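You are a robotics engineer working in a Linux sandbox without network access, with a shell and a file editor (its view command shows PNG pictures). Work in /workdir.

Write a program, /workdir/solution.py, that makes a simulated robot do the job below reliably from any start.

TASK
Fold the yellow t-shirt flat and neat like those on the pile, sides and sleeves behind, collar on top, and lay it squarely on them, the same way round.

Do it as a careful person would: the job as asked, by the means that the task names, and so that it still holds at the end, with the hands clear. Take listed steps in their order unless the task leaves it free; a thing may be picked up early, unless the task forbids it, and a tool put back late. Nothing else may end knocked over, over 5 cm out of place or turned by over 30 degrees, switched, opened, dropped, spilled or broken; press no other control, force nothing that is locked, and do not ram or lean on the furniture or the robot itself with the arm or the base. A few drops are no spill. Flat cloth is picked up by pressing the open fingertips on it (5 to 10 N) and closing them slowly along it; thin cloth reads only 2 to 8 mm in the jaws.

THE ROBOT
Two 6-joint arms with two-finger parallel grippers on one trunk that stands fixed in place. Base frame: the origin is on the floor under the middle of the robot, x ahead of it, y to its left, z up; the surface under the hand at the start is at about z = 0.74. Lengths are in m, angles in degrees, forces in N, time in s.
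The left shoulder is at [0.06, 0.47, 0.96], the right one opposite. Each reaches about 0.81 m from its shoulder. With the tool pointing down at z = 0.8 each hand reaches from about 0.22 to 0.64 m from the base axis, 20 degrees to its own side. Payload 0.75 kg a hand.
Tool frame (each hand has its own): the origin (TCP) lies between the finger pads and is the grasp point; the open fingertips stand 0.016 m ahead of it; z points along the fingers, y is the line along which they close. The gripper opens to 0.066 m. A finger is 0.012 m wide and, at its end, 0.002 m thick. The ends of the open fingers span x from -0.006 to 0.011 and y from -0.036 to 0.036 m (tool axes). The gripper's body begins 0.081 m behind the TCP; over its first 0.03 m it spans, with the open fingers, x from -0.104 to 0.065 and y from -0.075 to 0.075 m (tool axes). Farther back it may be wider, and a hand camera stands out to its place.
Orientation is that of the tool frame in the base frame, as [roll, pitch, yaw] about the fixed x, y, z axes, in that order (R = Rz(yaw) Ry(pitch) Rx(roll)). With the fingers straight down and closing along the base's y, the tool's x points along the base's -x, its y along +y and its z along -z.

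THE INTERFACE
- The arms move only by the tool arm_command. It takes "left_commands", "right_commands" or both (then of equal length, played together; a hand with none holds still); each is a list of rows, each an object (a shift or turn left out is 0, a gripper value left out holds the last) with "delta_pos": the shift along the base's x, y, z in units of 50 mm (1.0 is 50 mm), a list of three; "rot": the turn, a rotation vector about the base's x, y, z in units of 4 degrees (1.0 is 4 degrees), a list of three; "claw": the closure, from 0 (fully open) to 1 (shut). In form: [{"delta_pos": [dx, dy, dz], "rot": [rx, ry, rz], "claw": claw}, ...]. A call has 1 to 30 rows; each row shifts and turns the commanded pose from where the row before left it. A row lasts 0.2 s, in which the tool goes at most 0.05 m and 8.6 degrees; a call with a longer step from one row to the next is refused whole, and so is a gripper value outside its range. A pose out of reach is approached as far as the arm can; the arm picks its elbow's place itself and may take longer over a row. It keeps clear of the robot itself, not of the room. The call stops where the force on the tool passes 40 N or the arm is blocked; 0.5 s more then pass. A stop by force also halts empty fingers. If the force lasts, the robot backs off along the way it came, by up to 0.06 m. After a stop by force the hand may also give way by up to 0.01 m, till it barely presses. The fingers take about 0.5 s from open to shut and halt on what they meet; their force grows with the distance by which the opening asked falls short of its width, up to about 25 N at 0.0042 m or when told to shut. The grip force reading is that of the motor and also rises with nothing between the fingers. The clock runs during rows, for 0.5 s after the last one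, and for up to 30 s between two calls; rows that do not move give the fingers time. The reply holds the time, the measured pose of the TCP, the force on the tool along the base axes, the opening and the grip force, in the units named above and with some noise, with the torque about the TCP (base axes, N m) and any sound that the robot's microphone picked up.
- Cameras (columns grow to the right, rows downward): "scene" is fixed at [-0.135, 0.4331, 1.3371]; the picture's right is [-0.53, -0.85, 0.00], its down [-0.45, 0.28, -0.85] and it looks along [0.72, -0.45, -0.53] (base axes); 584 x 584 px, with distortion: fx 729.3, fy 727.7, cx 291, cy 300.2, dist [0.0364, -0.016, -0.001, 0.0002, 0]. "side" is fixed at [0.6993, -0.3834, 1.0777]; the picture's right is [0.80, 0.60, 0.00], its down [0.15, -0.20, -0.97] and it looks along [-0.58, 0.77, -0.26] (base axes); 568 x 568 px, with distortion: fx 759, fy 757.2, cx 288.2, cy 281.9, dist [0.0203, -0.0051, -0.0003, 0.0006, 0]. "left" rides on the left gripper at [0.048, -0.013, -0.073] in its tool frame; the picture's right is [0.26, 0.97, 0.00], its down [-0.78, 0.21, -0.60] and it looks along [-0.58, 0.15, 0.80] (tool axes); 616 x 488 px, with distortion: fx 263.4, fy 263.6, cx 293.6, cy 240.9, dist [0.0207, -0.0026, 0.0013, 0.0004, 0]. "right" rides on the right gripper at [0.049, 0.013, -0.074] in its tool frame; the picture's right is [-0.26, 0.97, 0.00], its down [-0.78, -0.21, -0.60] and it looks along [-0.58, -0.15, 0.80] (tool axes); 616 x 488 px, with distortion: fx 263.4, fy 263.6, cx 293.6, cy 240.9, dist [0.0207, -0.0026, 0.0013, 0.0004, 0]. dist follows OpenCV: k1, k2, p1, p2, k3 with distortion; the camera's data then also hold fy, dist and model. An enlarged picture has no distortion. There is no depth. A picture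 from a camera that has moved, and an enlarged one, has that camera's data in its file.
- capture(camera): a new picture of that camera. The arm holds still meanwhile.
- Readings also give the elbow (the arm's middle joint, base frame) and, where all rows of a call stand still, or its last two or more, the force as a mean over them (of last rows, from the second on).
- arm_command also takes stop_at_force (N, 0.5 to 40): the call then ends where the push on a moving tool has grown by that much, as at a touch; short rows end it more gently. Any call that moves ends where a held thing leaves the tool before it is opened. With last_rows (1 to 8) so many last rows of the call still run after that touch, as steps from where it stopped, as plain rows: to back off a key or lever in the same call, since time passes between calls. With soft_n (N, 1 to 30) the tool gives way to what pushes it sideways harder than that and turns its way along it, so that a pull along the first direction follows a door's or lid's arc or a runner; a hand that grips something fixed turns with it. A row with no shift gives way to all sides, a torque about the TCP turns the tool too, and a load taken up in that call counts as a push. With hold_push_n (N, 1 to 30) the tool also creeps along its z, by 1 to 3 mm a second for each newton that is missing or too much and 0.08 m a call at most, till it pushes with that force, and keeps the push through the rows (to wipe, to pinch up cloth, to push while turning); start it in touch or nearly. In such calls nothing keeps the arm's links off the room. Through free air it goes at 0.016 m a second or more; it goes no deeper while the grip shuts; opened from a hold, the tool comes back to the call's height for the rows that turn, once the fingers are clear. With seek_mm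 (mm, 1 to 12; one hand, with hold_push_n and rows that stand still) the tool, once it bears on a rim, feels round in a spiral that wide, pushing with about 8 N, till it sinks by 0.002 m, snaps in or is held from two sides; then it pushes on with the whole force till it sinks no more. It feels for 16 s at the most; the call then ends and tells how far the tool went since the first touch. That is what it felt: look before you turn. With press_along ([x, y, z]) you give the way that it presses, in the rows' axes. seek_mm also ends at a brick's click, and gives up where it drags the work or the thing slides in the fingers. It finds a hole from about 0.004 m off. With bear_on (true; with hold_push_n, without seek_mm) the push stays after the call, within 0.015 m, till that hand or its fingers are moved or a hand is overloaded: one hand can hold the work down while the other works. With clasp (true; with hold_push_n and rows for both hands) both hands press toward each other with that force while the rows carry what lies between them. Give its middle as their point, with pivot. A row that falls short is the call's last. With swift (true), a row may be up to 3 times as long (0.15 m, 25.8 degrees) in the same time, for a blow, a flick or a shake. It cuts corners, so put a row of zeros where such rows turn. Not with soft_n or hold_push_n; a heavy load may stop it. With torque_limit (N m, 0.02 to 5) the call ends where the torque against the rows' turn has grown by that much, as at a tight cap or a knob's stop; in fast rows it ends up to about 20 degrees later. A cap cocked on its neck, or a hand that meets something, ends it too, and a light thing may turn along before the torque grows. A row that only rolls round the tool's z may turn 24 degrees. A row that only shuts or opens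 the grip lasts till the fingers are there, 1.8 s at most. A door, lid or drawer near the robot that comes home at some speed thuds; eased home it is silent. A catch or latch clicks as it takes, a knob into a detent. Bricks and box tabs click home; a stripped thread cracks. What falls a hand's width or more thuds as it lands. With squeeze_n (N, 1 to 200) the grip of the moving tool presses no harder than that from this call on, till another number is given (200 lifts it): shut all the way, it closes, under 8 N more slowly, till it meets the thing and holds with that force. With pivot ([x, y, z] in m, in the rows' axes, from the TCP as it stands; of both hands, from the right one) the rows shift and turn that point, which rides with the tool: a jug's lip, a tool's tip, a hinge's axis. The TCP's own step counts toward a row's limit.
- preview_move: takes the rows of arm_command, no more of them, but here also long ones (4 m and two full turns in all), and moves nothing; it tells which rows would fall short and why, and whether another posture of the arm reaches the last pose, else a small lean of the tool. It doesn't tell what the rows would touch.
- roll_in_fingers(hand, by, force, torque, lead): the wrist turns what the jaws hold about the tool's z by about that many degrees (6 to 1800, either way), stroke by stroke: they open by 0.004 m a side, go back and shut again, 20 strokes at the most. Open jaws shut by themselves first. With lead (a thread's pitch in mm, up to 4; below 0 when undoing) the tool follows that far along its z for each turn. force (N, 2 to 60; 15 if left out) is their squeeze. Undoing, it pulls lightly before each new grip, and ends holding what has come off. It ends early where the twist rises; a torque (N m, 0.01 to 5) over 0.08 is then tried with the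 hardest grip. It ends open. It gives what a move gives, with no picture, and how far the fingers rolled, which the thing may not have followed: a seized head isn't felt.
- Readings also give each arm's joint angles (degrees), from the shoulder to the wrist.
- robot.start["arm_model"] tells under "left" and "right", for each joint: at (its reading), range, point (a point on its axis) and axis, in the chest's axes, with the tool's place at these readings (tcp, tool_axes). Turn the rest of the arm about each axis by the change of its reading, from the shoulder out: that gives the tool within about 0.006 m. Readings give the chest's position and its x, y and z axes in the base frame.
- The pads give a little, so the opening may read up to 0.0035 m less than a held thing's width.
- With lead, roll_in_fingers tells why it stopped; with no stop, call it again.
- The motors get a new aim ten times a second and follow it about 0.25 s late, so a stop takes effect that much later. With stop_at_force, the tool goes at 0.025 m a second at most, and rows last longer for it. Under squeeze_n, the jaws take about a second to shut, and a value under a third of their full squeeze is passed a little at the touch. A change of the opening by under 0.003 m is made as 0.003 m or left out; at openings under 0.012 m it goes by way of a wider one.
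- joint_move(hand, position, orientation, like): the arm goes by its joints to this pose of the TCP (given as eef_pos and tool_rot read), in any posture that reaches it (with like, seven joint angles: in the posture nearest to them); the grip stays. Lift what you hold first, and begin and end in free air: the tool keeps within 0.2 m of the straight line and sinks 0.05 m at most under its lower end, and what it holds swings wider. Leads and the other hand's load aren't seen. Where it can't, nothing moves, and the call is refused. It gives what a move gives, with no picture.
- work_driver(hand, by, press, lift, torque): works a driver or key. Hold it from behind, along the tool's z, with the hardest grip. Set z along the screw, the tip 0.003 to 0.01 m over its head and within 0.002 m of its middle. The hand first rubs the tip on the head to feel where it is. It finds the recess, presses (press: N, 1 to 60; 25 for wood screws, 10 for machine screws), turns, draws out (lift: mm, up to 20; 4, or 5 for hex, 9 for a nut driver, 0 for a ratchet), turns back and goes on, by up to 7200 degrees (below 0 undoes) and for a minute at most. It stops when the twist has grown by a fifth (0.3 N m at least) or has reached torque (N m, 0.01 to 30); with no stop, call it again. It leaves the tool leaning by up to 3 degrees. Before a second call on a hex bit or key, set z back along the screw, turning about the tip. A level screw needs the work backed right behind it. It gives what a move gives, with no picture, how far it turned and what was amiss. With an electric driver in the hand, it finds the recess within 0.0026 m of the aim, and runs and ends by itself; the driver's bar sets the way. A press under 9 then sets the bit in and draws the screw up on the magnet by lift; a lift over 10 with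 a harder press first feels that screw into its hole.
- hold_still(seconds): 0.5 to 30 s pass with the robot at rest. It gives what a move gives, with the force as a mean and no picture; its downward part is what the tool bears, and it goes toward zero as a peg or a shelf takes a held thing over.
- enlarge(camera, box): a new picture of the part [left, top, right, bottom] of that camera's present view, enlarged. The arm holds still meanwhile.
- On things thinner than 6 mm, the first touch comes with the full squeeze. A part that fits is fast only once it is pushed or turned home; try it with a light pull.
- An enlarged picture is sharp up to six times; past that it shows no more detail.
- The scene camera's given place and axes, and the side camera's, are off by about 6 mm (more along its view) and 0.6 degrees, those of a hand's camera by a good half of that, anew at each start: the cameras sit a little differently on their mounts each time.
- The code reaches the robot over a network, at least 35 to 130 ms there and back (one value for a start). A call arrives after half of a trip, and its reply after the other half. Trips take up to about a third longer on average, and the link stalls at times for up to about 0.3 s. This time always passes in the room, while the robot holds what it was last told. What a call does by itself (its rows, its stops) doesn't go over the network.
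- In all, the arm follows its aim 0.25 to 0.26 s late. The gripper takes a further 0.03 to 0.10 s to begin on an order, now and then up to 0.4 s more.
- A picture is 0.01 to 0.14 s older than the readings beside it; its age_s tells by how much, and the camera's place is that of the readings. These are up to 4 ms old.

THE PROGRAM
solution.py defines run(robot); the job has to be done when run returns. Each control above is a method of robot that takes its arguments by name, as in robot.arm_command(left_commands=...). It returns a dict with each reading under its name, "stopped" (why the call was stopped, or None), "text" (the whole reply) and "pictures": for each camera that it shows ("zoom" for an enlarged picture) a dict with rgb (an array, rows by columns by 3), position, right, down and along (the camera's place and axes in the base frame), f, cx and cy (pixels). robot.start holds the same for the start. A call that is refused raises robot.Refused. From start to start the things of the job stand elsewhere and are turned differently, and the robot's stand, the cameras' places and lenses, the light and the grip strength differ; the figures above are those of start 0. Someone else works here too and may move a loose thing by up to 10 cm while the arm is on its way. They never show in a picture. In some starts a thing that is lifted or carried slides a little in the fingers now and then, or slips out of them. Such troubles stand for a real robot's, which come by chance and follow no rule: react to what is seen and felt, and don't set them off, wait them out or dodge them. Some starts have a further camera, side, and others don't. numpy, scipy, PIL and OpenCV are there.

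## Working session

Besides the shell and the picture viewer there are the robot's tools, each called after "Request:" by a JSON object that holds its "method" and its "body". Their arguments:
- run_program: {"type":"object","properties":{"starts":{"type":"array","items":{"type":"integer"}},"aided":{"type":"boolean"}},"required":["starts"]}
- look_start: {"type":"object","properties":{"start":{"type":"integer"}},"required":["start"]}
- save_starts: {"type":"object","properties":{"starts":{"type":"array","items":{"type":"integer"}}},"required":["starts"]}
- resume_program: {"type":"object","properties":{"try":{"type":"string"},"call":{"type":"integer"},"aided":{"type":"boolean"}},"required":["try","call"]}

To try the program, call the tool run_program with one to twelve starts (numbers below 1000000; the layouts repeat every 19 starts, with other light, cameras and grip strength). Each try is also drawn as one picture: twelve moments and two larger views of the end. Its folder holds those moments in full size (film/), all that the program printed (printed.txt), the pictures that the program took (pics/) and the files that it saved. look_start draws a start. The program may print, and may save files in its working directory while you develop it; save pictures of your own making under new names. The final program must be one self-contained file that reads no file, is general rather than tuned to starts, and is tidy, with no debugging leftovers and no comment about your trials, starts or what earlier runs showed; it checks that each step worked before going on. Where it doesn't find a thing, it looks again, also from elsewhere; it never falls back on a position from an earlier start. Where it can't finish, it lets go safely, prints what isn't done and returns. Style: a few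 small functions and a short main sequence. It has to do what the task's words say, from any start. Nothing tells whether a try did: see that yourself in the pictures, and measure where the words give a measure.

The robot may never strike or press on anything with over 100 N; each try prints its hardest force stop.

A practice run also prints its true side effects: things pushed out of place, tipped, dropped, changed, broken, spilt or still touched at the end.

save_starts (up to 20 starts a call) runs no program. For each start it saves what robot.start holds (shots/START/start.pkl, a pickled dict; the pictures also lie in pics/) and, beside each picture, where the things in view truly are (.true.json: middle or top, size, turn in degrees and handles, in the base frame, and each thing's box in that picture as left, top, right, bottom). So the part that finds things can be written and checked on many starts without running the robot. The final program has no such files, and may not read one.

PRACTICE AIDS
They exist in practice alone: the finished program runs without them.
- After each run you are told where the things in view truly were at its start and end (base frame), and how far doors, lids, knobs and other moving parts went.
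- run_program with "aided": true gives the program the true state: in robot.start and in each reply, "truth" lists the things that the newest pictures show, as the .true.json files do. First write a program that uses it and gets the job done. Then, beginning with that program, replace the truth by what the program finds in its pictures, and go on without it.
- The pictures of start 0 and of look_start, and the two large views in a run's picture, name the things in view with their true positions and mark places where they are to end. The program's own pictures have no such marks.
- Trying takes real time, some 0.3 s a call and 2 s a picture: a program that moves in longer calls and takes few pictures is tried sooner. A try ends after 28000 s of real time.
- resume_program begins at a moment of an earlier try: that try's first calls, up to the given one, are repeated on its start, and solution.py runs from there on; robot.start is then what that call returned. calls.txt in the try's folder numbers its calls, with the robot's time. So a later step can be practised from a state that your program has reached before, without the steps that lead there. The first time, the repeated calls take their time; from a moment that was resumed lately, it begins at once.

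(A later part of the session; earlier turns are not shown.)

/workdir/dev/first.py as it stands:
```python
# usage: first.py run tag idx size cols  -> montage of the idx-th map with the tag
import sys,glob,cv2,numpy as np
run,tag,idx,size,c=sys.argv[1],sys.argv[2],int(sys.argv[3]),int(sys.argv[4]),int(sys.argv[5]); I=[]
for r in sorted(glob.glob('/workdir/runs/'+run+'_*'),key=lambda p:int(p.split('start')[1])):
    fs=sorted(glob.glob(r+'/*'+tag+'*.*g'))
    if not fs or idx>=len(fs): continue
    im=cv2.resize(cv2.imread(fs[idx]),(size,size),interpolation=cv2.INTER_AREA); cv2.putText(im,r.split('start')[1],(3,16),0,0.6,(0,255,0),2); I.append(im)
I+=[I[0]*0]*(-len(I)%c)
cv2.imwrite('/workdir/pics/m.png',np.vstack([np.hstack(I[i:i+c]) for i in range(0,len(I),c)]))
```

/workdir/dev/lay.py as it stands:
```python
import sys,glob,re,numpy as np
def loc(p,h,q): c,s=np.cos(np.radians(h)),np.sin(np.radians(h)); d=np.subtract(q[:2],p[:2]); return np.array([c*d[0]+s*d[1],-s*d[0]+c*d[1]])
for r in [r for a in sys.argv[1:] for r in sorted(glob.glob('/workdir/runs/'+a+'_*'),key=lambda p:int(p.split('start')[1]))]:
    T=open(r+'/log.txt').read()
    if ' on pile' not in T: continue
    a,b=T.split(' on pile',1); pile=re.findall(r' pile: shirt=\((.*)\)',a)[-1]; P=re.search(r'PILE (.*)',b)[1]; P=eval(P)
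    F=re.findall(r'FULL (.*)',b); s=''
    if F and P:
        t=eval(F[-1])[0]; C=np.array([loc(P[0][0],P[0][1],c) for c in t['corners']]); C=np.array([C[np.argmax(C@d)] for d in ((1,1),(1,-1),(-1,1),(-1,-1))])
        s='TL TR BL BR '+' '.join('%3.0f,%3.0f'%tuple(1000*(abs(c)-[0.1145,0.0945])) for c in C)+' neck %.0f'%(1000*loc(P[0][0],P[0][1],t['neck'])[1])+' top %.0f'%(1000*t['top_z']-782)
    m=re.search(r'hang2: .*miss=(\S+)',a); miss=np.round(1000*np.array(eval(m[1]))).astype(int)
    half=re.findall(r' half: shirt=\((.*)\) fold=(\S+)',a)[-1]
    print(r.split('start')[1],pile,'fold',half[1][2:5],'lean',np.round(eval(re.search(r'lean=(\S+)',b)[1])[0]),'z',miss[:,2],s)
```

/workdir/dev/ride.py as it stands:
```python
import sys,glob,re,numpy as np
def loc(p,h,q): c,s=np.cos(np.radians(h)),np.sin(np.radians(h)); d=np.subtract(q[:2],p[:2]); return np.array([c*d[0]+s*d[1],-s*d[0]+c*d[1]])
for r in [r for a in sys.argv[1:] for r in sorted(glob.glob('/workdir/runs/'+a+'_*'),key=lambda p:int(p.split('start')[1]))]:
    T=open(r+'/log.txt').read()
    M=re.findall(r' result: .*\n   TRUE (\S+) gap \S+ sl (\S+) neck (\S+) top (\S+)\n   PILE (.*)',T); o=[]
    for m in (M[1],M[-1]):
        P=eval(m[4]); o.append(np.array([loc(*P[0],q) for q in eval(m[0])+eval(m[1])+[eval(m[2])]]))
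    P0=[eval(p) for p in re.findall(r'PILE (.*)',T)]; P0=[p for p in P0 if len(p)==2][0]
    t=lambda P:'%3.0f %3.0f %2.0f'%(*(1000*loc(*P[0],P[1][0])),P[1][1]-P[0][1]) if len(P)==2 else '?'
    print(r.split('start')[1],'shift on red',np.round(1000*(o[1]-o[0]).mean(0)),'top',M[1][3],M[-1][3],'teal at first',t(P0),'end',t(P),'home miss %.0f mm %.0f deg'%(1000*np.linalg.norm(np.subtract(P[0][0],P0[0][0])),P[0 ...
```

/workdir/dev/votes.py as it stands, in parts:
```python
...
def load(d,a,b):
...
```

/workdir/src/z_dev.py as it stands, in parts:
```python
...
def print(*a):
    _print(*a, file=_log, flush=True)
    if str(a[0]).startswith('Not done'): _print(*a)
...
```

```bash
cd /workdir; python dev/lay.py 046; python dev/stick.py 046; python dev/ride.py 046 | tail -20; python dev/first.py 046 result -1 330 4; for d in runs/046_*; do echo $d $(grep offset $d/log.txt | tail -1 | cut -d: -f2-); done; grep -E "again|NOTE|Not done" runs/046_*/log.txt | cut -c1-220
```

```text
122 0.386 -0.120 -14.8 fold 213 lean [ 33. -13.] z [-15 -16] TL TR BL BR -21, 15 -25, -4  -7,  1  -2,-22 neck 9 top 28
123 0.388 -0.118 -16.2 fold 218 lean [ 33. -11.] z [-15 -18] TL TR BL BR -30, 11 -19,-12  -2, -6  -1, -7 neck -0 top 29
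124 0.375 -0.116 -20.6 fold 220 lean [30. -4.] z [-13 -17] TL TR BL BR -25,  3 -22, -9   2, -6   6,  1 neck -20 top 26
125 0.386 -0.114 -13.3 fold 208 lean [ 32. -13.] z [-17 -19] TL TR BL BR -30, -7 -31, -6  10,-16   2,-14 neck 8 top 35
126 0.415 -0.136 -15.1 fold 216 lean [ 38. -17.] z [-16 -19] TL TR BL BR -17, -3 -23,  5  -2, -6   6, -0 neck -17 top 28
127 0.387 -0.121 -15.9 fold 216 lean [ 33. -12.] z [-16 -16] TL TR BL BR -25,  2 -20, -8  -5,-13   2, -7 neck -3 top 30
128 0.381 -0.119 -20.3 fold 209 lean [32. -6.] z [-15 -19] TL TR BL BR -11,  1 -13, -5  -4,-13  -3, -9 neck -2 top 30
129 0.420 -0.119 -17.3 fold 211 lean [ 35. -10.] z [-15 -17] TL TR BL BR -16,  8 -18, -2  -1,-10   2, -7 neck -6 top 30
130 0.406 -0.121 -16.4 fold 223 lean [ 35. -12.] z [-17 -22] TL TR BL BR  -2,  8 -32, -8 -12,  4 -10,-21 neck -5 top 35
131 0.429 -0.120 -19.0 fold 211 lean [36. -9.] z [-16 -19] TL TR BL BR -23,  4 -21,-14   4,-15   0, -7 neck 13 top 32
132 0.400 -0.119 -15.2 fold 210 lean [ 34. -12.] z [-14 -22] TL TR BL BR -21, -0 -22, -3   7,-19   2,  7 neck 5 top 33
133 0.406 -0.118 -20.8 fold 216 lean [34. -6.] z [-14 -21] TL TR BL BR -29,  8 -23, -5  -3,  4  -3,-12 neck -2 top 26
122 body 220 x 185  full 234 x 200  out: collar 11 fold  3 left  5 right 10 fill 0.88
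123 body 216 x 185  full 232 x 189  out: collar 13 fold  4 left  2 right  2 fill 0.92
124 body 218 x 190  full 235 x 195  out: collar 12 fold  5 left  2 right  2 fill 0.91
125 body 228 x 173  full 241 x 179  out: collar 11 fold  2 left  2 right  4 fill 0.91
126 body 220 x 189  full 233 x 196  out: collar 10 fold  2 left  1 right  5 fill 0.93
127 body 217 x 181  full 237 x 187  out: collar 13 fold  7 left  2 right  4 fill 0.89
128 body 221 x 179  full 235 x 183  out: collar 11 fold  2 left  2 right  2 fill 0.93
129 body 225 x 187  full 238 x 198  out: collar 10 fold  4 left  7 right  4 fill 0.90
130 body 208 x 181  full 224 x 196  out: collar 12 fold  4 left 10 right  5 fill 0.86
131 body 214 x 179  full 235 x 187  out: collar 14 fold  7 left  5 right  3 fill 0.88
132 body 217 x 187  full 235 x 193  out: collar 13 fold  5 left  3 right  2 fill 0.91
133 body 217 x 187  full 232 x 191  out: collar 11 fold  4 left  1 right  3 fill 0.91
122 shift on red [-1.  0.] top 0.81 0.813 teal at first  -5   2 -3 end  -5  -2 -2 home miss 21 mm -3 deg
123 shift on red [ 0. -2.] top 0.811 0.812 teal at first   2   7 -2 end   3   8 -1 home miss 5 mm 2 deg
124 shift on red [-1. -3.] top 0.808 0.81 teal at first   1   5 -3 end   0   3  0 home miss 16 mm -4 deg
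125 shift on red [0. 2.] top 0.817 0.817 teal at first  -0   6 -3 end   3   3  0 home miss 6 mm -3 deg
126 shift on red [ 1. -3.] top 0.81 0.81 teal at first  -2   2 -2 end   0   4  0 home miss 7 mm -8 deg
127 shift on red [ 0. -3.] top 0.812 0.813 teal at first  -2  -1 -3 end   2  -5  0 home miss 4 mm 1 deg
128 shift on red [ 0. -1.] top 0.812 0.813 teal at first  -5   7 -3 end   7  -5  1 home miss 4 mm 4 deg
129 shift on red [-1. -2.] top 0.812 0.812 teal at first  -2  -2 -2 end   1  -1  1 home miss 18 mm 2 deg
130 shift on red [-1. -1.] top 0.817 0.817 teal at first   2  10 -2 end   2  10 -1 home miss 13 mm -3 deg
131 shift on red [ 0. -3.] top 0.814 0.814 teal at first   1   9 -3 end   1   5  0 home miss 9 mm -3 deg
132 shift on red [ 1. -1.] top 0.815 0.815 teal at first  -5   7 -3 end  -1  -4  1 home miss 13 mm 0 deg
133 shift on red [-0. -2.] top 0.808 0.809 teal at first  -2   1 -3 end   2   2 -1 home miss 7 mm 3 deg
runs/046_start122 at=[0.003,0.0062] turn=0.4048 corners=[[-0.0035,-0.0002],[-0.0021,0.0105],[0.0038,-0.0018],[0.0024,0.0121]]
runs/046_start123 at=[0.001,0.0045] turn=1.3423 corners=[[-0.0033,-0.0011],[0.0011,0.0026],[0.0031,-0.0065],[-0.0014,0.0079]]
runs/046_start124 at=[-0.0065,-0.0011] turn=1.8941 corners=[[0.0054,0.0084],[0.0119,-0.0015],[-0.001,0.0007],[-0.0075,0.0062]]
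runs/046_start125 at=[-0.0055,-0.0012] turn=-0.1 corners=[[0.0123,-0.0034],[0.012,-0.0053],[0.001,-0.003],[0.0013,-0.0057]]
runs/046_start126 at=[-0.0026,-0.0073] turn=-0.8759 corners=[[0.0051,0.0094],[0.0021,-0.0017],[-0.003,0.0129],[-0.0,-0.0052]]
runs/046_start127 at=[-0.0004,-0.0014] turn=1.9563 corners=[[0.0008,0.0053],[0.0072,-0.0055],[0.0064,-0.0027],[-0.0,0.0026]]
runs/046_start128 at=[0.0045,0.0022] turn=-0.1769 corners=[[-0.0021,-0.0043],[-0.0027,0.0007],[0.0064,-0.0036],[0.0069,0.0]]
runs/046_start129 at=[-0.0003,0.0027] turn=0.6135 corners=[[0.0035,0.002],[0.0056,0.0048],[0.005,-0.0005],[0.0029,0.0073]]
runs/046_start130 at=[0.003,0.0134] turn=-4.9466 corners=[[0.0025,-0.0202],[-0.0143,0.0259],[-0.0082,-0.0009],[0.0086,0.0065]]
runs/046_start131 at=[-0.005,0.0013] turn=4.0576 corners=[[0.0014,0.004],[0.0144,-0.0101],[0.0043,-0.0126],[-0.0087,0.0066]]
runs/046_start132 at=[-0.003,-0.005] turn=3.3152 corners=[[0.0016,0.0131],[0.0127,-0.0106],[0.0067,-0.0006],[-0.0044,0.0031]]
runs/046_start133 at=[0.0005,0.0047] turn=-0.3812 corners=[[0.0018,-0.0031],[0.0005,0.0078],[0.0016,-0.0016],[0.0028,0.0062]]
runs/046_start130/log.txt:#140 t170 again: the yellow t-shirt doesn't lie squarely on the pile:
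runs/046_start130/log.txt:Not done: pat flat (the yellow t-shirt doesn't lie squarely on the pile).
runs/046_start130/log.txt:Not done: the yellow t-shirt doesn't lie neatly folded on the pile.
```

View /workdir/pics/m.png

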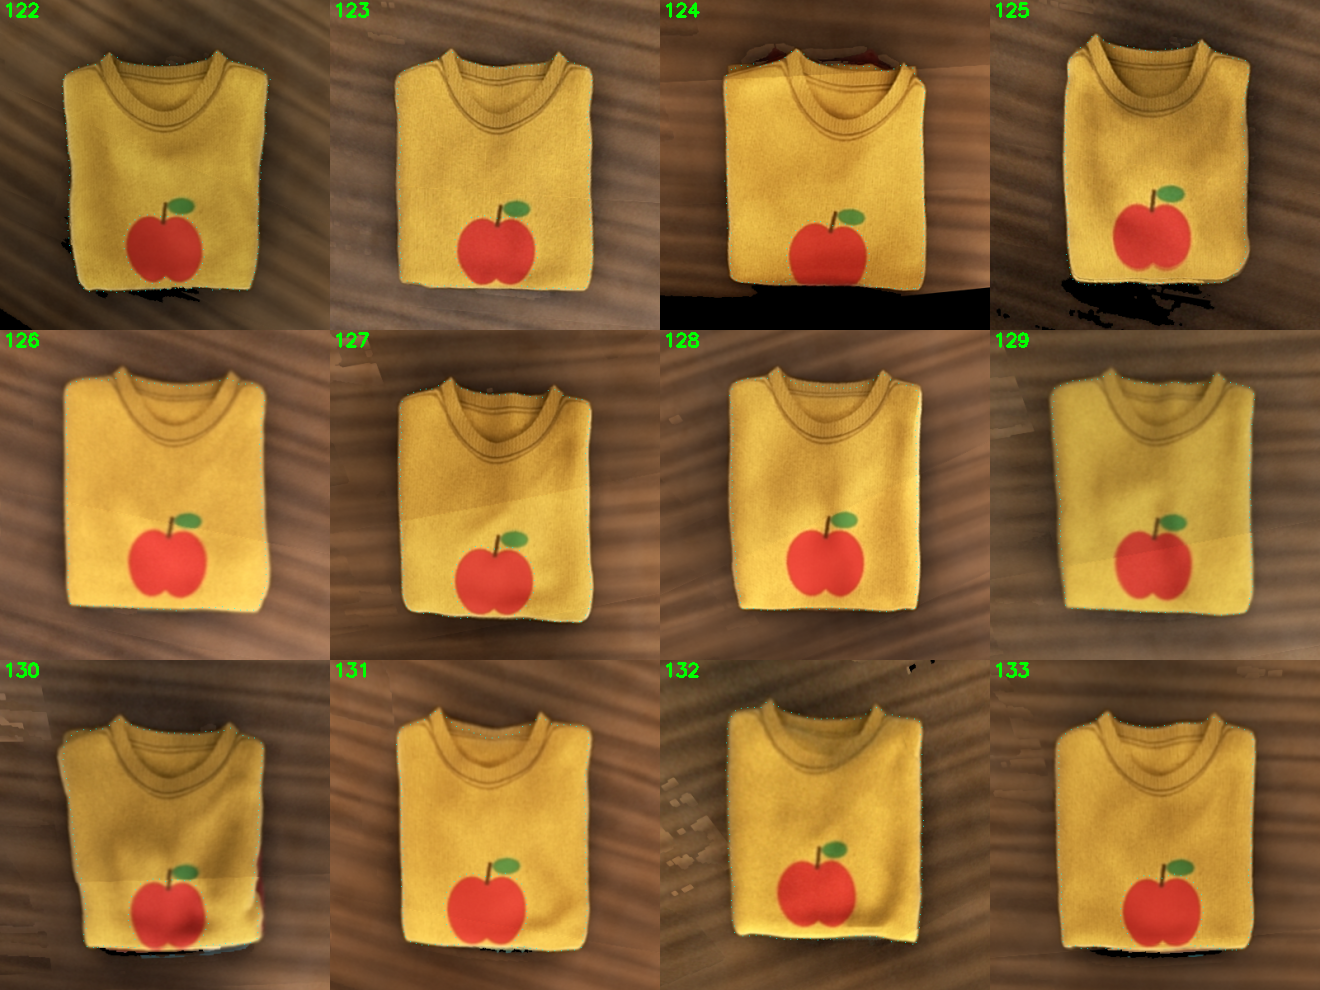

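```bash
cd /workdir; for r in 046_start130 044_start111 046_start124; do echo == $r; grep -vE " z0?:|PILE|plan|pushed|push:|FULL" runs/$r/log.txt | cut -c1-240 | head -32; done; python - <<'E'
import cv2,glob,numpy as np
ims=[]
for r in ('046_start130','044_start111','046_start124'):
    fs=sorted(glob.glob('runs/%s/map_*half.png'%r))[:3]+sorted(glob.glob('runs/%s/map_*result.png'%r))[:1]; row=[cv2.resize(cv2.imread(f),(400,400)) for f in fs]
    ims.append(np.hstack(row))
cv2.imwrite('pics/m.png',np.vstack(ims))
E
```

```text
== 046_start130
V {'force': 8}
#12 t8 open: shirt=(0.233 -0.058 -5.2) misfit=0.0019
   ERR [[0.0172,0.0625,0.01,0.0134,0.0001,0.002,0.0022,0.0017,0.007,0.003],[0.0098,0.0421,0.0042,0.0832,-0.0001,-0.0021,-0.0015,0.0028,0.0017,-0.0013]]
   TRUE [[0.248,0.11,0.742],[0.219,-0.222,0.742]] gap 0.333 sl [[0.557,-0.337,0.743],[0.6,0.166,0.743]] neck [0.666,-0.093,0.742] top 0.749
#22 t24 pinch: widths=[0.0052,0.0041] miss=[[0.0069,-0.0035,0.0041],[0.0024,0.0021,-0.0021]]
#23 t27 hang1: widths=[0.0029,0.0038] z=[0.9821,0.9956]
#24 t30 laid: widths=[0.0029,0.0041]
#35 t39 half: shirt=(0.102 0.116 -1.5) fold=0.2207 misfit=0.0224 area=0.0769
   TRUE [[0.534,0.254,0.742],[0.515,-0.069,0.742]] gap 0.324 sl [[0.434,-0.083,0.741],[0.422,0.266,0.741]] neck [0.531,0.108,0.747] top 0.762
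#54 t60 half: shirt=(0.365 0.477 -74.9) fold=0.2238 misfit=0.0208 area=0.0756
   TRUE [[0.618,0.102,0.742],[0.302,0.041,0.743]] gap 0.322 sl [[0.272,0.098,0.741],[0.598,0.211,0.741]] neck [0.475,0.064,0.747] top 0.764
#61 t67 pile: shirt=(0.445 -0.499 12.5) length=0.2202 width=0.1821
#82 t92 pile: shirt=(0.398 -0.290 14.9) length=0.2187 width=0.183
#102 t115 pile: shirt=(0.406 -0.121 -16.4) length=0.2196 width=0.1829
#111 t120 half: shirt=(0.367 0.478 -75.2) fold=0.2237 misfit=0.021 area=0.0753
   TRUE [[0.618,0.102,0.742],[0.302,0.041,0.743]] gap 0.322 sl [[0.272,0.098,0.741],[0.598,0.211,0.741]] neck [0.475,0.064,0.747] top 0.764
#120 t136 pinch: widths=[0.0046,0.0067] miss=[[0.005,-0.0017,0.0046],[0.0016,0.0044,-0.0034]]
#121 t141 hang2: widths=[0.0041,0.0064] miss=[[-0.0026,0.002,-0.0169],[0.0098,0.0031,-0.0218]] lean=[56.6782,7.9251]
#124 t147 on pile: widths=[0.0038,0.0064] lean=[[34.885,-11.8294],[-6.0,15.0]]
#133 t158 result: shirt=(0.415 -0.112 -19.3) length=0.2222 width=0.1931
   TRUE [[0.54,-0.089,0.775],[0.48,-0.149,0.783]] gap 0.085 sl [[0.431,-0.066,0.791],[0.446,-0.157,0.783]] neck [0.5,-0.155,0.788] top 0.823
#133 t158 offset: at=[0.0064,0.0117] turn=-2.8875 corners=[[-0.0051,-0.0154],[-0.0148,0.0192],[-0.002,-0.0042],[0.0078,0.008]]
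#140 t170 result: shirt=(0.412 -0.109 -21.3) length=0.2241 width=0.1954
   TRUE [[0.539,-0.088,0.774],[0.479,-0.148,0.783]] gap 0.085 sl [[0.43,-0.066,0.791],[0.446,-0.157,0.783]] neck [0.5,-0.155,0.788] top 0.817
#140 t170 offset: at=[0.003,0.0134] turn=-4.9466 corners=[[0.0025,-0.0202],[-0.0143,0.0259],[-0.0082,-0.0009],[0.0086,0.0065]]
#140 t170 again: the yellow t-shirt doesn't lie squarely on the pile:
Not done: pat flat (the yellow t-shirt doesn't lie squarely on the pile).
#147 t178 result: shirt=(0.413 -0.109 -21.4) length=0.2254 width=0.1943
   TRUE [[0.539,-0.088,0.774],[0.479,-0.148,0.783]] gap 0.085 sl [[0.43,-0.066,0.791],[0.446,-0.157,0.783]] neck [0.5,-0.155,0.788] top 0.817
#168 t203 result: shirt=(0.406 -0.182 0.8) length=0.2211 width=0.1942
   TRUE [[0.513,-0.11,0.772],[0.484,-0.191,0.783]] gap 0.087 sl [[0.406,-0.135,0.791],[0.456,-0.212,0.783]] neck [0.505,-0.19,0.788] top 0.817
#195 t235 result: shirt=(0.446 -0.503 3.5) length=0.2213 width=0.1931
== 044_start111
V {'force': 8}
#12 t8 open: shirt=(0.235 -0.058 -5.0) misfit=0.0019
   ERR [[0.0188,0.0673,0.0049,0.0142,-0.0003,0.0023,0.0012,0.002,0.0038,-0.0007],[0.0074,0.0402,0.0054,0.0748,0.0003,-0.0023,-0.001,0.0007,0.0026,-0.0022]]
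   TRUE [[0.248,0.11,0.742],[0.219,-0.222,0.742]] gap 0.333 sl [[0.557,-0.337,0.743],[0.6,0.166,0.743]] neck [0.666,-0.093,0.742] top 0.749
#20 t22 pinch: widths=[0.0027,0.0051] miss=[[0.0024,-0.0007,0.0032],[0.0008,0.0001,-0.0016]]
#21 t25 hang1: widths=[0.0027,0.0041] z=[0.9809,0.9953]
#22 t29 laid: widths=[0.0028,0.0043]
#33 t37 half: shirt=(0.112 0.104 -0.8) fold=0.2115 misfit=0.0097
   TRUE [[0.518,0.26,0.742],[0.514,-0.07,0.742]] gap 0.330 sl [[0.447,-0.099,0.741],[0.425,0.269,0.741]] neck [0.545,0.104,0.742] top 0.765
#51 t58 half: shirt=(0.378 0.477 -76.3) fold=0.2133 misfit=0.0111
   TRUE [[0.625,0.124,0.742],[0.306,0.05,0.742]] gap 0.327 sl [[0.266,0.095,0.741],[0.607,0.216,0.741]] neck [0.482,0.057,0.742] top 0.763
#58 t65 pile: shirt=(0.446 -0.499 12.7) length=0.2183 width=0.1801
#80 t91 pile: shirt=(0.395 -0.244 11.4) length=0.2171 width=0.1801
#99 t113 pile: shirt=(0.402 -0.121 -17.2) length=0.2188 width=0.1811
#108 t118 half: shirt=(0.378 0.476 -76.2) fold=0.2136 misfit=0.0111
   TRUE [[0.625,0.124,0.742],[0.306,0.05,0.742]] gap 0.327 sl [[0.266,0.095,0.741],[0.607,0.216,0.741]] neck [0.482,0.057,0.742] top 0.763
#117 t133 pinch: widths=[0.0057,0.0074] miss=[[0.0041,-0.002,0.0033],[0.0029,0.0071,-0.0023]]
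#118 t138 hang2: widths=[0.0053,0.0066] miss=[[-0.0021,0.0014,-0.0138],[0.0023,0.0054,-0.0185]] lean=[55.7969,8.767]
#121 t145 on pile: widths=[0.0051,0.0067] lean=[[34.5567,-10.8151],[-6.0,15.0]]
#130 t155 result: shirt=(0.414 -0.115 -20.4) length=0.2258 width=0.1905
   TRUE [[0.5,-0.123,0.783],[0.478,-0.152,0.783]] gap 0.036 sl [[0.446,-0.073,0.792],[0.418,-0.158,0.783]] neck [0.507,-0.156,0.784] top 0.819
#130 t155 offset: at=[0.0091,0.0088] turn=-3.1812 corners=[[-0.0056,-0.0144],[-0.0162,0.0157],[0.002,-0.0019],[0.0126,0.0031]]
#137 t167 result: shirt=(0.414 -0.114 -21.0) length=0.2271 width=0.1901
   TRUE [[0.5,-0.122,0.783],[0.478,-0.152,0.783]] gap 0.037 sl [[0.445,-0.073,0.792],[0.418,-0.159,0.783]] neck [0.506,-0.155,0.784] top 0.812
#137 t167 offset: at=[0.0087,0.0093] turn=-3.7238 corners=[[-0.0038,-0.0163],[-0.0161,0.017],[0.0014,-0.0016],[0.0137,0.0023]]
#143 t171 result: shirt=(0.413 -0.114 -21.0) length=0.2259 width=0.1896
   TRUE [[0.5,-0.122,0.783],[0.478,-0.152,0.783]] gap 0.037 sl [[0.445,-0.073,0.792],[0.418,-0.159,0.783]] neck [0.506,-0.155,0.784] top 0.812
#164 t196 result: shirt=(0.408 -0.186 2.6) length=0.2247 width=0.1877
   TRUE [[0.491,-0.156,0.783],[0.482,-0.193,0.783]] gap 0.038 sl [[0.42,-0.135,0.793],[0.43,-0.224,0.783]] neck [0.51,-0.184,0.785] top 0.815
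#189 t226 result: shirt=(0.448 -0.502 4.3) length=0.2242 width=0.1895
   TRUE [[0.532,-0.464,0.783],[0.525,-0.5,0.783]] gap 0.037 sl [[0.461,-0.444,0.792],[0.473,-0.533,0.783]] neck [0.552,-0.491,0.784] top 0.814
wall 1367
== 046_start124
V {'force': 8}
#12 t8 open: shirt=(0.193 0.098 4.5) misfit=0.0018
   ERR [[-0.0126,-0.0177,-0.011,0.0058,0.0005,0.0005,0.0,0.0001,0.0022,0.0034],[0.0088,0.027,0.0253,-0.1005,-0.0005,-0.0005,0.0009,0.0024,0.0038,-0.0013]]
   TRUE [[0.181,0.265,0.742],[0.205,-0.067,0.742]] gap 0.333 sl [[0.557,-0.128,0.743],[0.521,0.375,0.743]] neck [0.626,0.13,0.742] top 0.748
#21 t18 pinch: widths=[0.003,0.0026] miss=[[0.0046,-0.0014,-0.0001],[0.0057,0.0033,0.0005]]
#22 t21 hang1: widths=[0.003,0.0026] z=[1.0003,0.9711]
#23 t24 laid: widths=[0.003,0.0026]
#34 t33 half: shirt=(0.102 0.093 1.5) fold=0.2189 misfit=0.0216 area=0.0772
   TRUE [[0.519,0.28,0.742],[0.507,-0.02,0.742]] gap 0.300 sl [[0.42,-0.082,0.741],[0.431,0.269,0.741]] neck [0.528,0.095,0.752] top 0.764
#54 t55 half: shirt=(0.391 0.474 -77.4) fold=0.2197 misfit=0.022 area=0.0755
   TRUE [[0.649,0.098,0.742],[0.357,0.054,0.742]] gap 0.295 sl [[0.278,0.125,0.741],[0.622,0.184,0.741]] neck [0.47,0.052,0.75] top 0.763
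#61 t62 pile: shirt=(0.331 -0.405 4.3) length=0.2197 width=0.1798
#84 t88 pile: shirt=(0.375 -0.116 -20.6) length=0.2214 width=0.1802
#93 t93 half: shirt=(0.391 0.475 -77.5) fold=0.2203 misfit=0.0217 area=0.0754
   TRUE [[0.649,0.098,0.742],[0.357,0.054,0.742]] gap 0.295 sl [[0.278,0.125,0.741],[0.622,0.184,0.741]] neck [0.47,0.052,0.75] top 0.763
#102 t108 pinch: widths=[0.0052,0.0074] miss=[[0.0037,-0.0002,0.0005],[0.0046,0.0063,0.0018]]
#103 t113 hang2: widths=[0.0048,0.0067] miss=[[0.0039,0.0005,-0.0134],[0.002,0.0079,-0.0173]] lean=[51.09,5.1683]
#106 t120 on pile: widths=[0.0044,0.007] lean=[[29.9854,-4.2215],[-6.0,15.0]]
#115 t130 result: shirt=(0.372 -0.113 -19.5) length=0.2327 width=0.1919
   TRUE [[0.473,-0.123,0.783],[0.426,-0.18,0.793]] gap 0.075 sl [[0.372,-0.057,0.791],[0.399,-0.154,0.783]] neck [0.454,-0.169,0.791] top 0.813
#115 t130 offset: at=[-0.0034,0.0012] turn=1.0432 corners=[[0.0035,0.0023],[0.007,0.0005],[0.0002,-0.0019],[-0.0033,0.0048]]
#123 t143 result: shirt=(0.369 -0.114 -18.7) length=0.2335 width=0.196
   TRUE [[0.47,-0.123,0.783],[0.422,-0.181,0.793]] gap 0.076 sl [[0.368,-0.058,0.791],[0.396,-0.154,0.783]] neck [0.451,-0.169,0.792] top 0.808
#123 t143 offset: at=[-0.0065,-0.0011] turn=1.8941 corners=[[0.0054,0.0084],[0.0119,-0.0015],[-0.001,0.0007],[-0.0075,0.0062]]
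#129 t147 result: shirt=(0.367 -0.115 -18.8) length=0.2327 width=0.1961
   TRUE [[0.47,-0.123,0.783],[0.422,-0.181,0.793]] gap 0.076 sl [[0.368,-0.058,0.791],[0.396,-0.154,0.783]] neck [0.451,-0.169,0.792] top 0.808
#147 t170 result: shirt=(0.348 -0.177 -14.2) length=0.2325 width=0.1945
   TRUE [[0.449,-0.175,0.783],[0.406,-0.237,0.793]] gap 0.076 sl [[0.342,-0.118,0.791],[0.378,-0.212,0.783]] neck [0.434,-0.223,0.792] top 0.81
#171 t199 result: shirt=(0.320 -0.424 2.0) length=0.23 width=0.1931
   TRUE [[0.415,-0.388,0.783],[0.392,-0.46,0.793]] gap 0.076 sl [[0.297,-0.364,0.791],[0.358,-0.443,0.783]] neck [0.414,-0.438,0.792] top 0.81
wall 1799
```

View /workdir/pics/m.png

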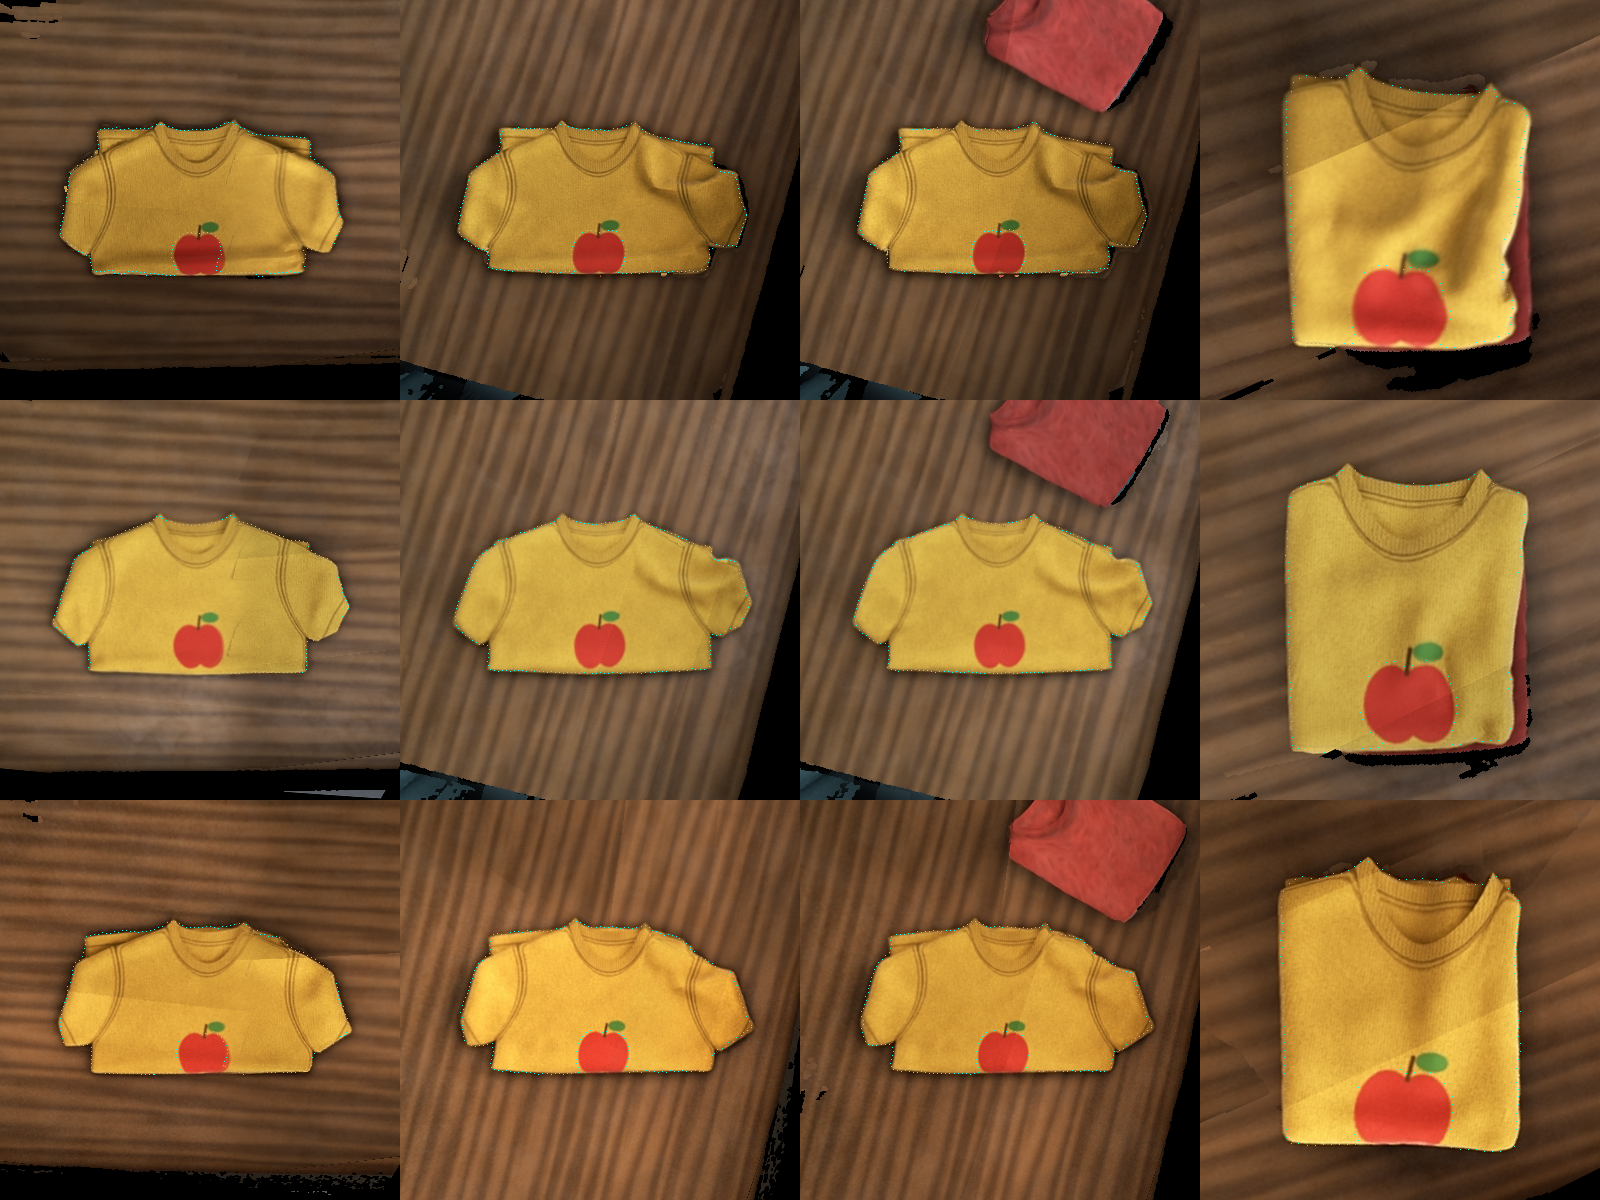

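View /workdir/runs/046_start130/film.png

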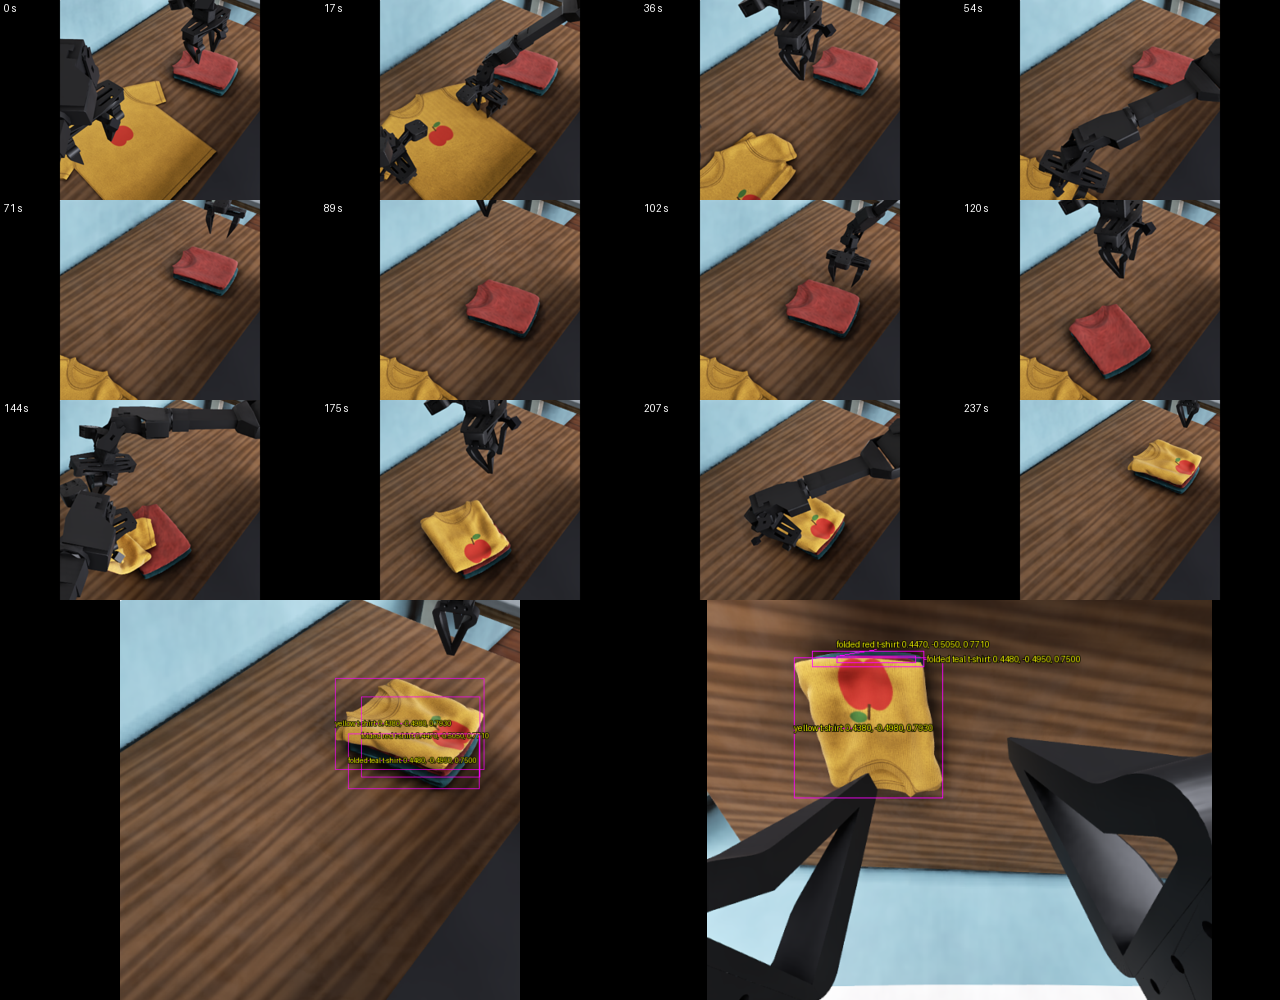

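```bash
cd /workdir; cat dev/lay.py; python - <<'E'
import cv2,glob,numpy as np
ims=[]
for r in sorted(glob.glob('runs/04[46]_*')):
    f=sorted(glob.glob('%s/map_*half.png'%r))[-1]; im=cv2.imread(f)[100:300,40:360].copy(); cv2.putText(im,r[-3:],(2,14),0,0.5,(0,255,0),1); ims.append(im)
cv2.imwrite('pics/m.png',np.vstack([np.hstack(ims[i:i+4]) for i in range(0,24,4)]))
E
```

```text
import sys,glob,re,numpy as np
def loc(p,h,q): c,s=np.cos(np.radians(h)),np.sin(np.radians(h)); d=np.subtract(q[:2],p[:2]); return np.array([c*d[0]+s*d[1],-s*d[0]+c*d[1]])
for r in [r for a in sys.argv[1:] for r in sorted(glob.glob('/workdir/runs/'+a+'_*'),key=lambda p:int(p.split('start')[1]))]:
    T=open(r+'/log.txt').read()
    if ' on pile' not in T: continue
    a,b=T.split(' on pile',1); pile=re.findall(r' pile: shirt=\((.*)\)',a)[-1]; P=re.search(r'PILE (.*)',b)[1]; P=eval(P)
    F=re.findall(r'FULL (.*)',b); s=''
    if F and P:
        t=eval(F[-1])[0]; C=np.array([loc(P[0][0],P[0][1],c) for c in t['corners']]); C=np.array([C[np.argmax(C@d)] for d in ((1,1),(1,-1),(-1,1),(-1,-1))])
        s='TL TR BL BR '+' '.join('%3.0f,%3.0f'%tuple(1000*(abs(c)-[0.1145,0.0945])) for c in C)+' neck %.0f'%(1000*loc(P[0][0],P[0][1],t['neck'])[1])+' top %.0f'%(1000*t['top_z']-782)
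    m=re.search(r'hang2: .*miss=(\S+)',a); miss=np.round(1000*np.array(eval(m[1]))).astype(int)
    half=re.findall(r' half: shirt=\((.*)\) fold=(\S+)',a)[-1]
    print(r.split('start')[1],pile,'fold',half[1][2:5],'lean',np.round(eval(re.search(r'lean=(\S+)',b)[1])[0]),'z',miss[:,2],s)
```

View /workdir/pics/m.png

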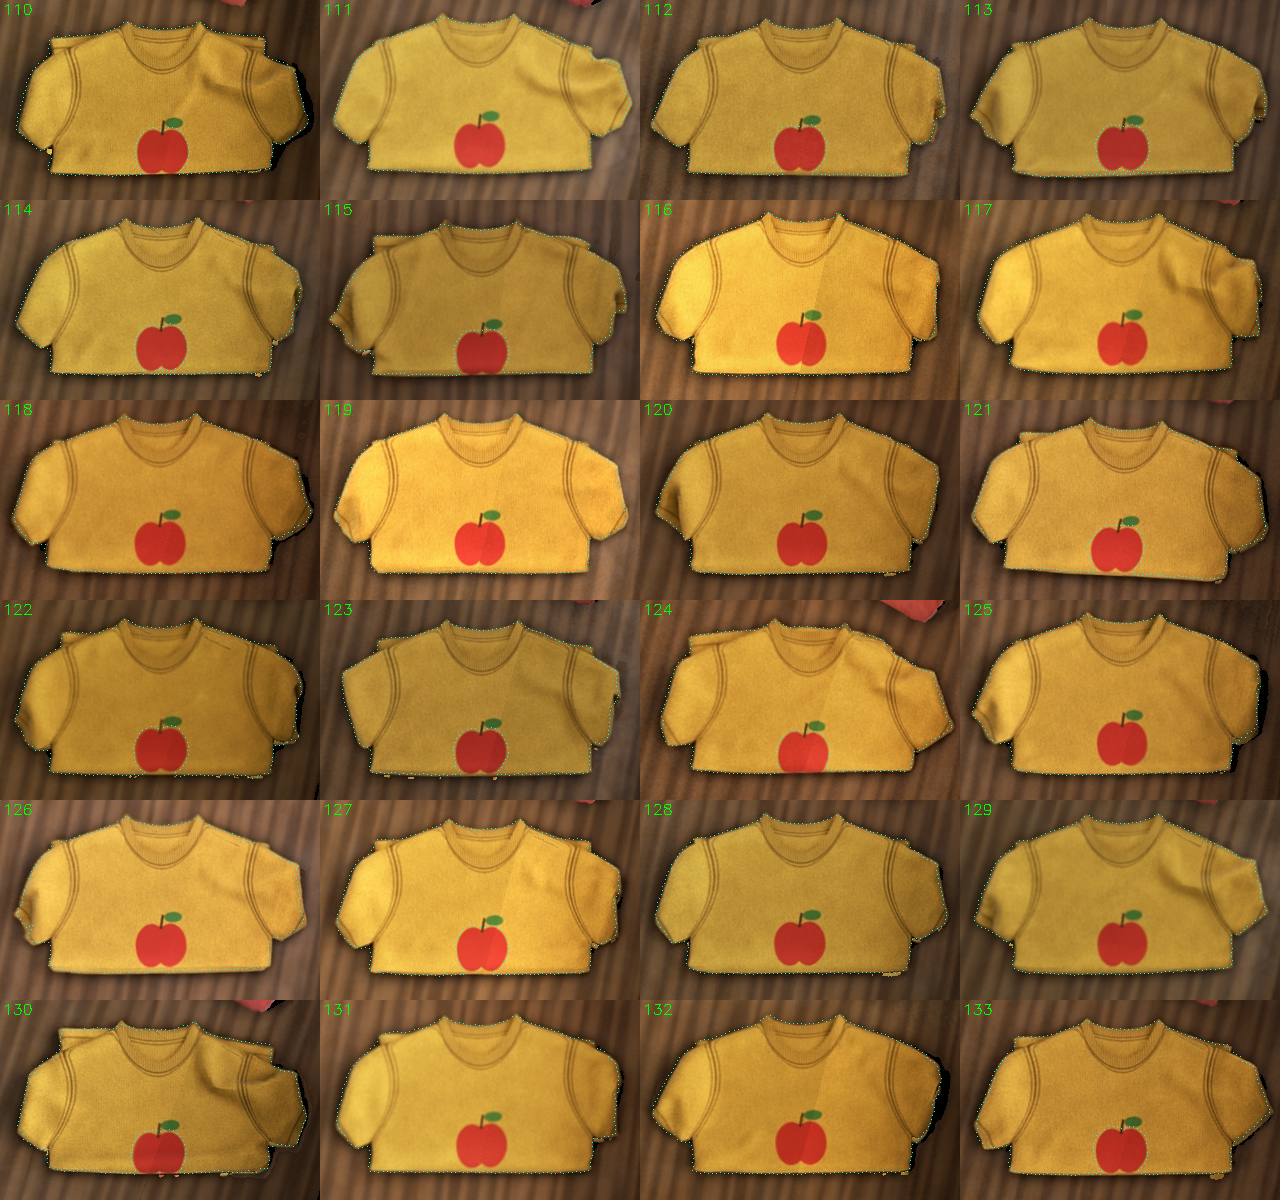

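```bash
cd /workdir; ls runs/046_start130/ runs/046_start130/pics | head -30; python - <<'E'
import cv2,glob,numpy as np,json,re
S={}
for f in glob.glob('runs/*/pics/000_scene.json'):
    S[tuple(round(float(x),3) for x in json.load(open(f))['position'])]=int(re.search(r'start(\d+)',f)[1])
print(len(S),sorted(S.values()))
ims=[]
for r in sorted(glob.glob('runs/04[23]_*')):
    f=sorted(glob.glob('%s/map_*half.png'%r))[-1]; im=cv2.imread(f)[100:300,40:360].copy(); n=int(r.split('start')[1]); cv2.putText(im,'%d L%d'%(n,n%19),(2,14),0,0.5,(0,255,0),1); ims.append(im)
cv2.imwrite('pics/m.png',np.vstack([np.hstack(ims[i:i+4]) for i in range(0,24,4)]))
E
```

```text
runs/046_start130/:
calls.txt
film
film.png
log.txt
map_01_open.png
map_05_half.png
map_06_half.png
map_07_pile.png
map_18_pile.png
map_28_pile.png
map_29_half.png
map_33_result.png
map_35_result.png
map_38_result.png
map_46_result.png
map_59_result.png
pics
printed.txt
solution.py

runs/046_start130/pics:
000_left.json
000_left.png
000_right.json
000_right.png
000_scene.json
000_scene.png
000_side.json
000_side.png
77 [0, 1, 2, 3, 4, 5, 6, 7, 8, 9, 10, 11, 12, 13, 14, 15, 16, 17, 18, 39, 41, 42, 44, 46, 47, 48, 50, 52, 54, 56, 57, 58, 59, 60, 61, 62, 63, 64, 67, 70, 72, 74, 75, 76, 84, 85, 87, 88, 90, 92, 97, 99, 105, 110, 111, 112, 113, 114, 115, 116, 117, 118, 119, 120, 121, 122, 123, 124, 125, 126, 127, 128, 129, 130, 131, 132, 133]
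```

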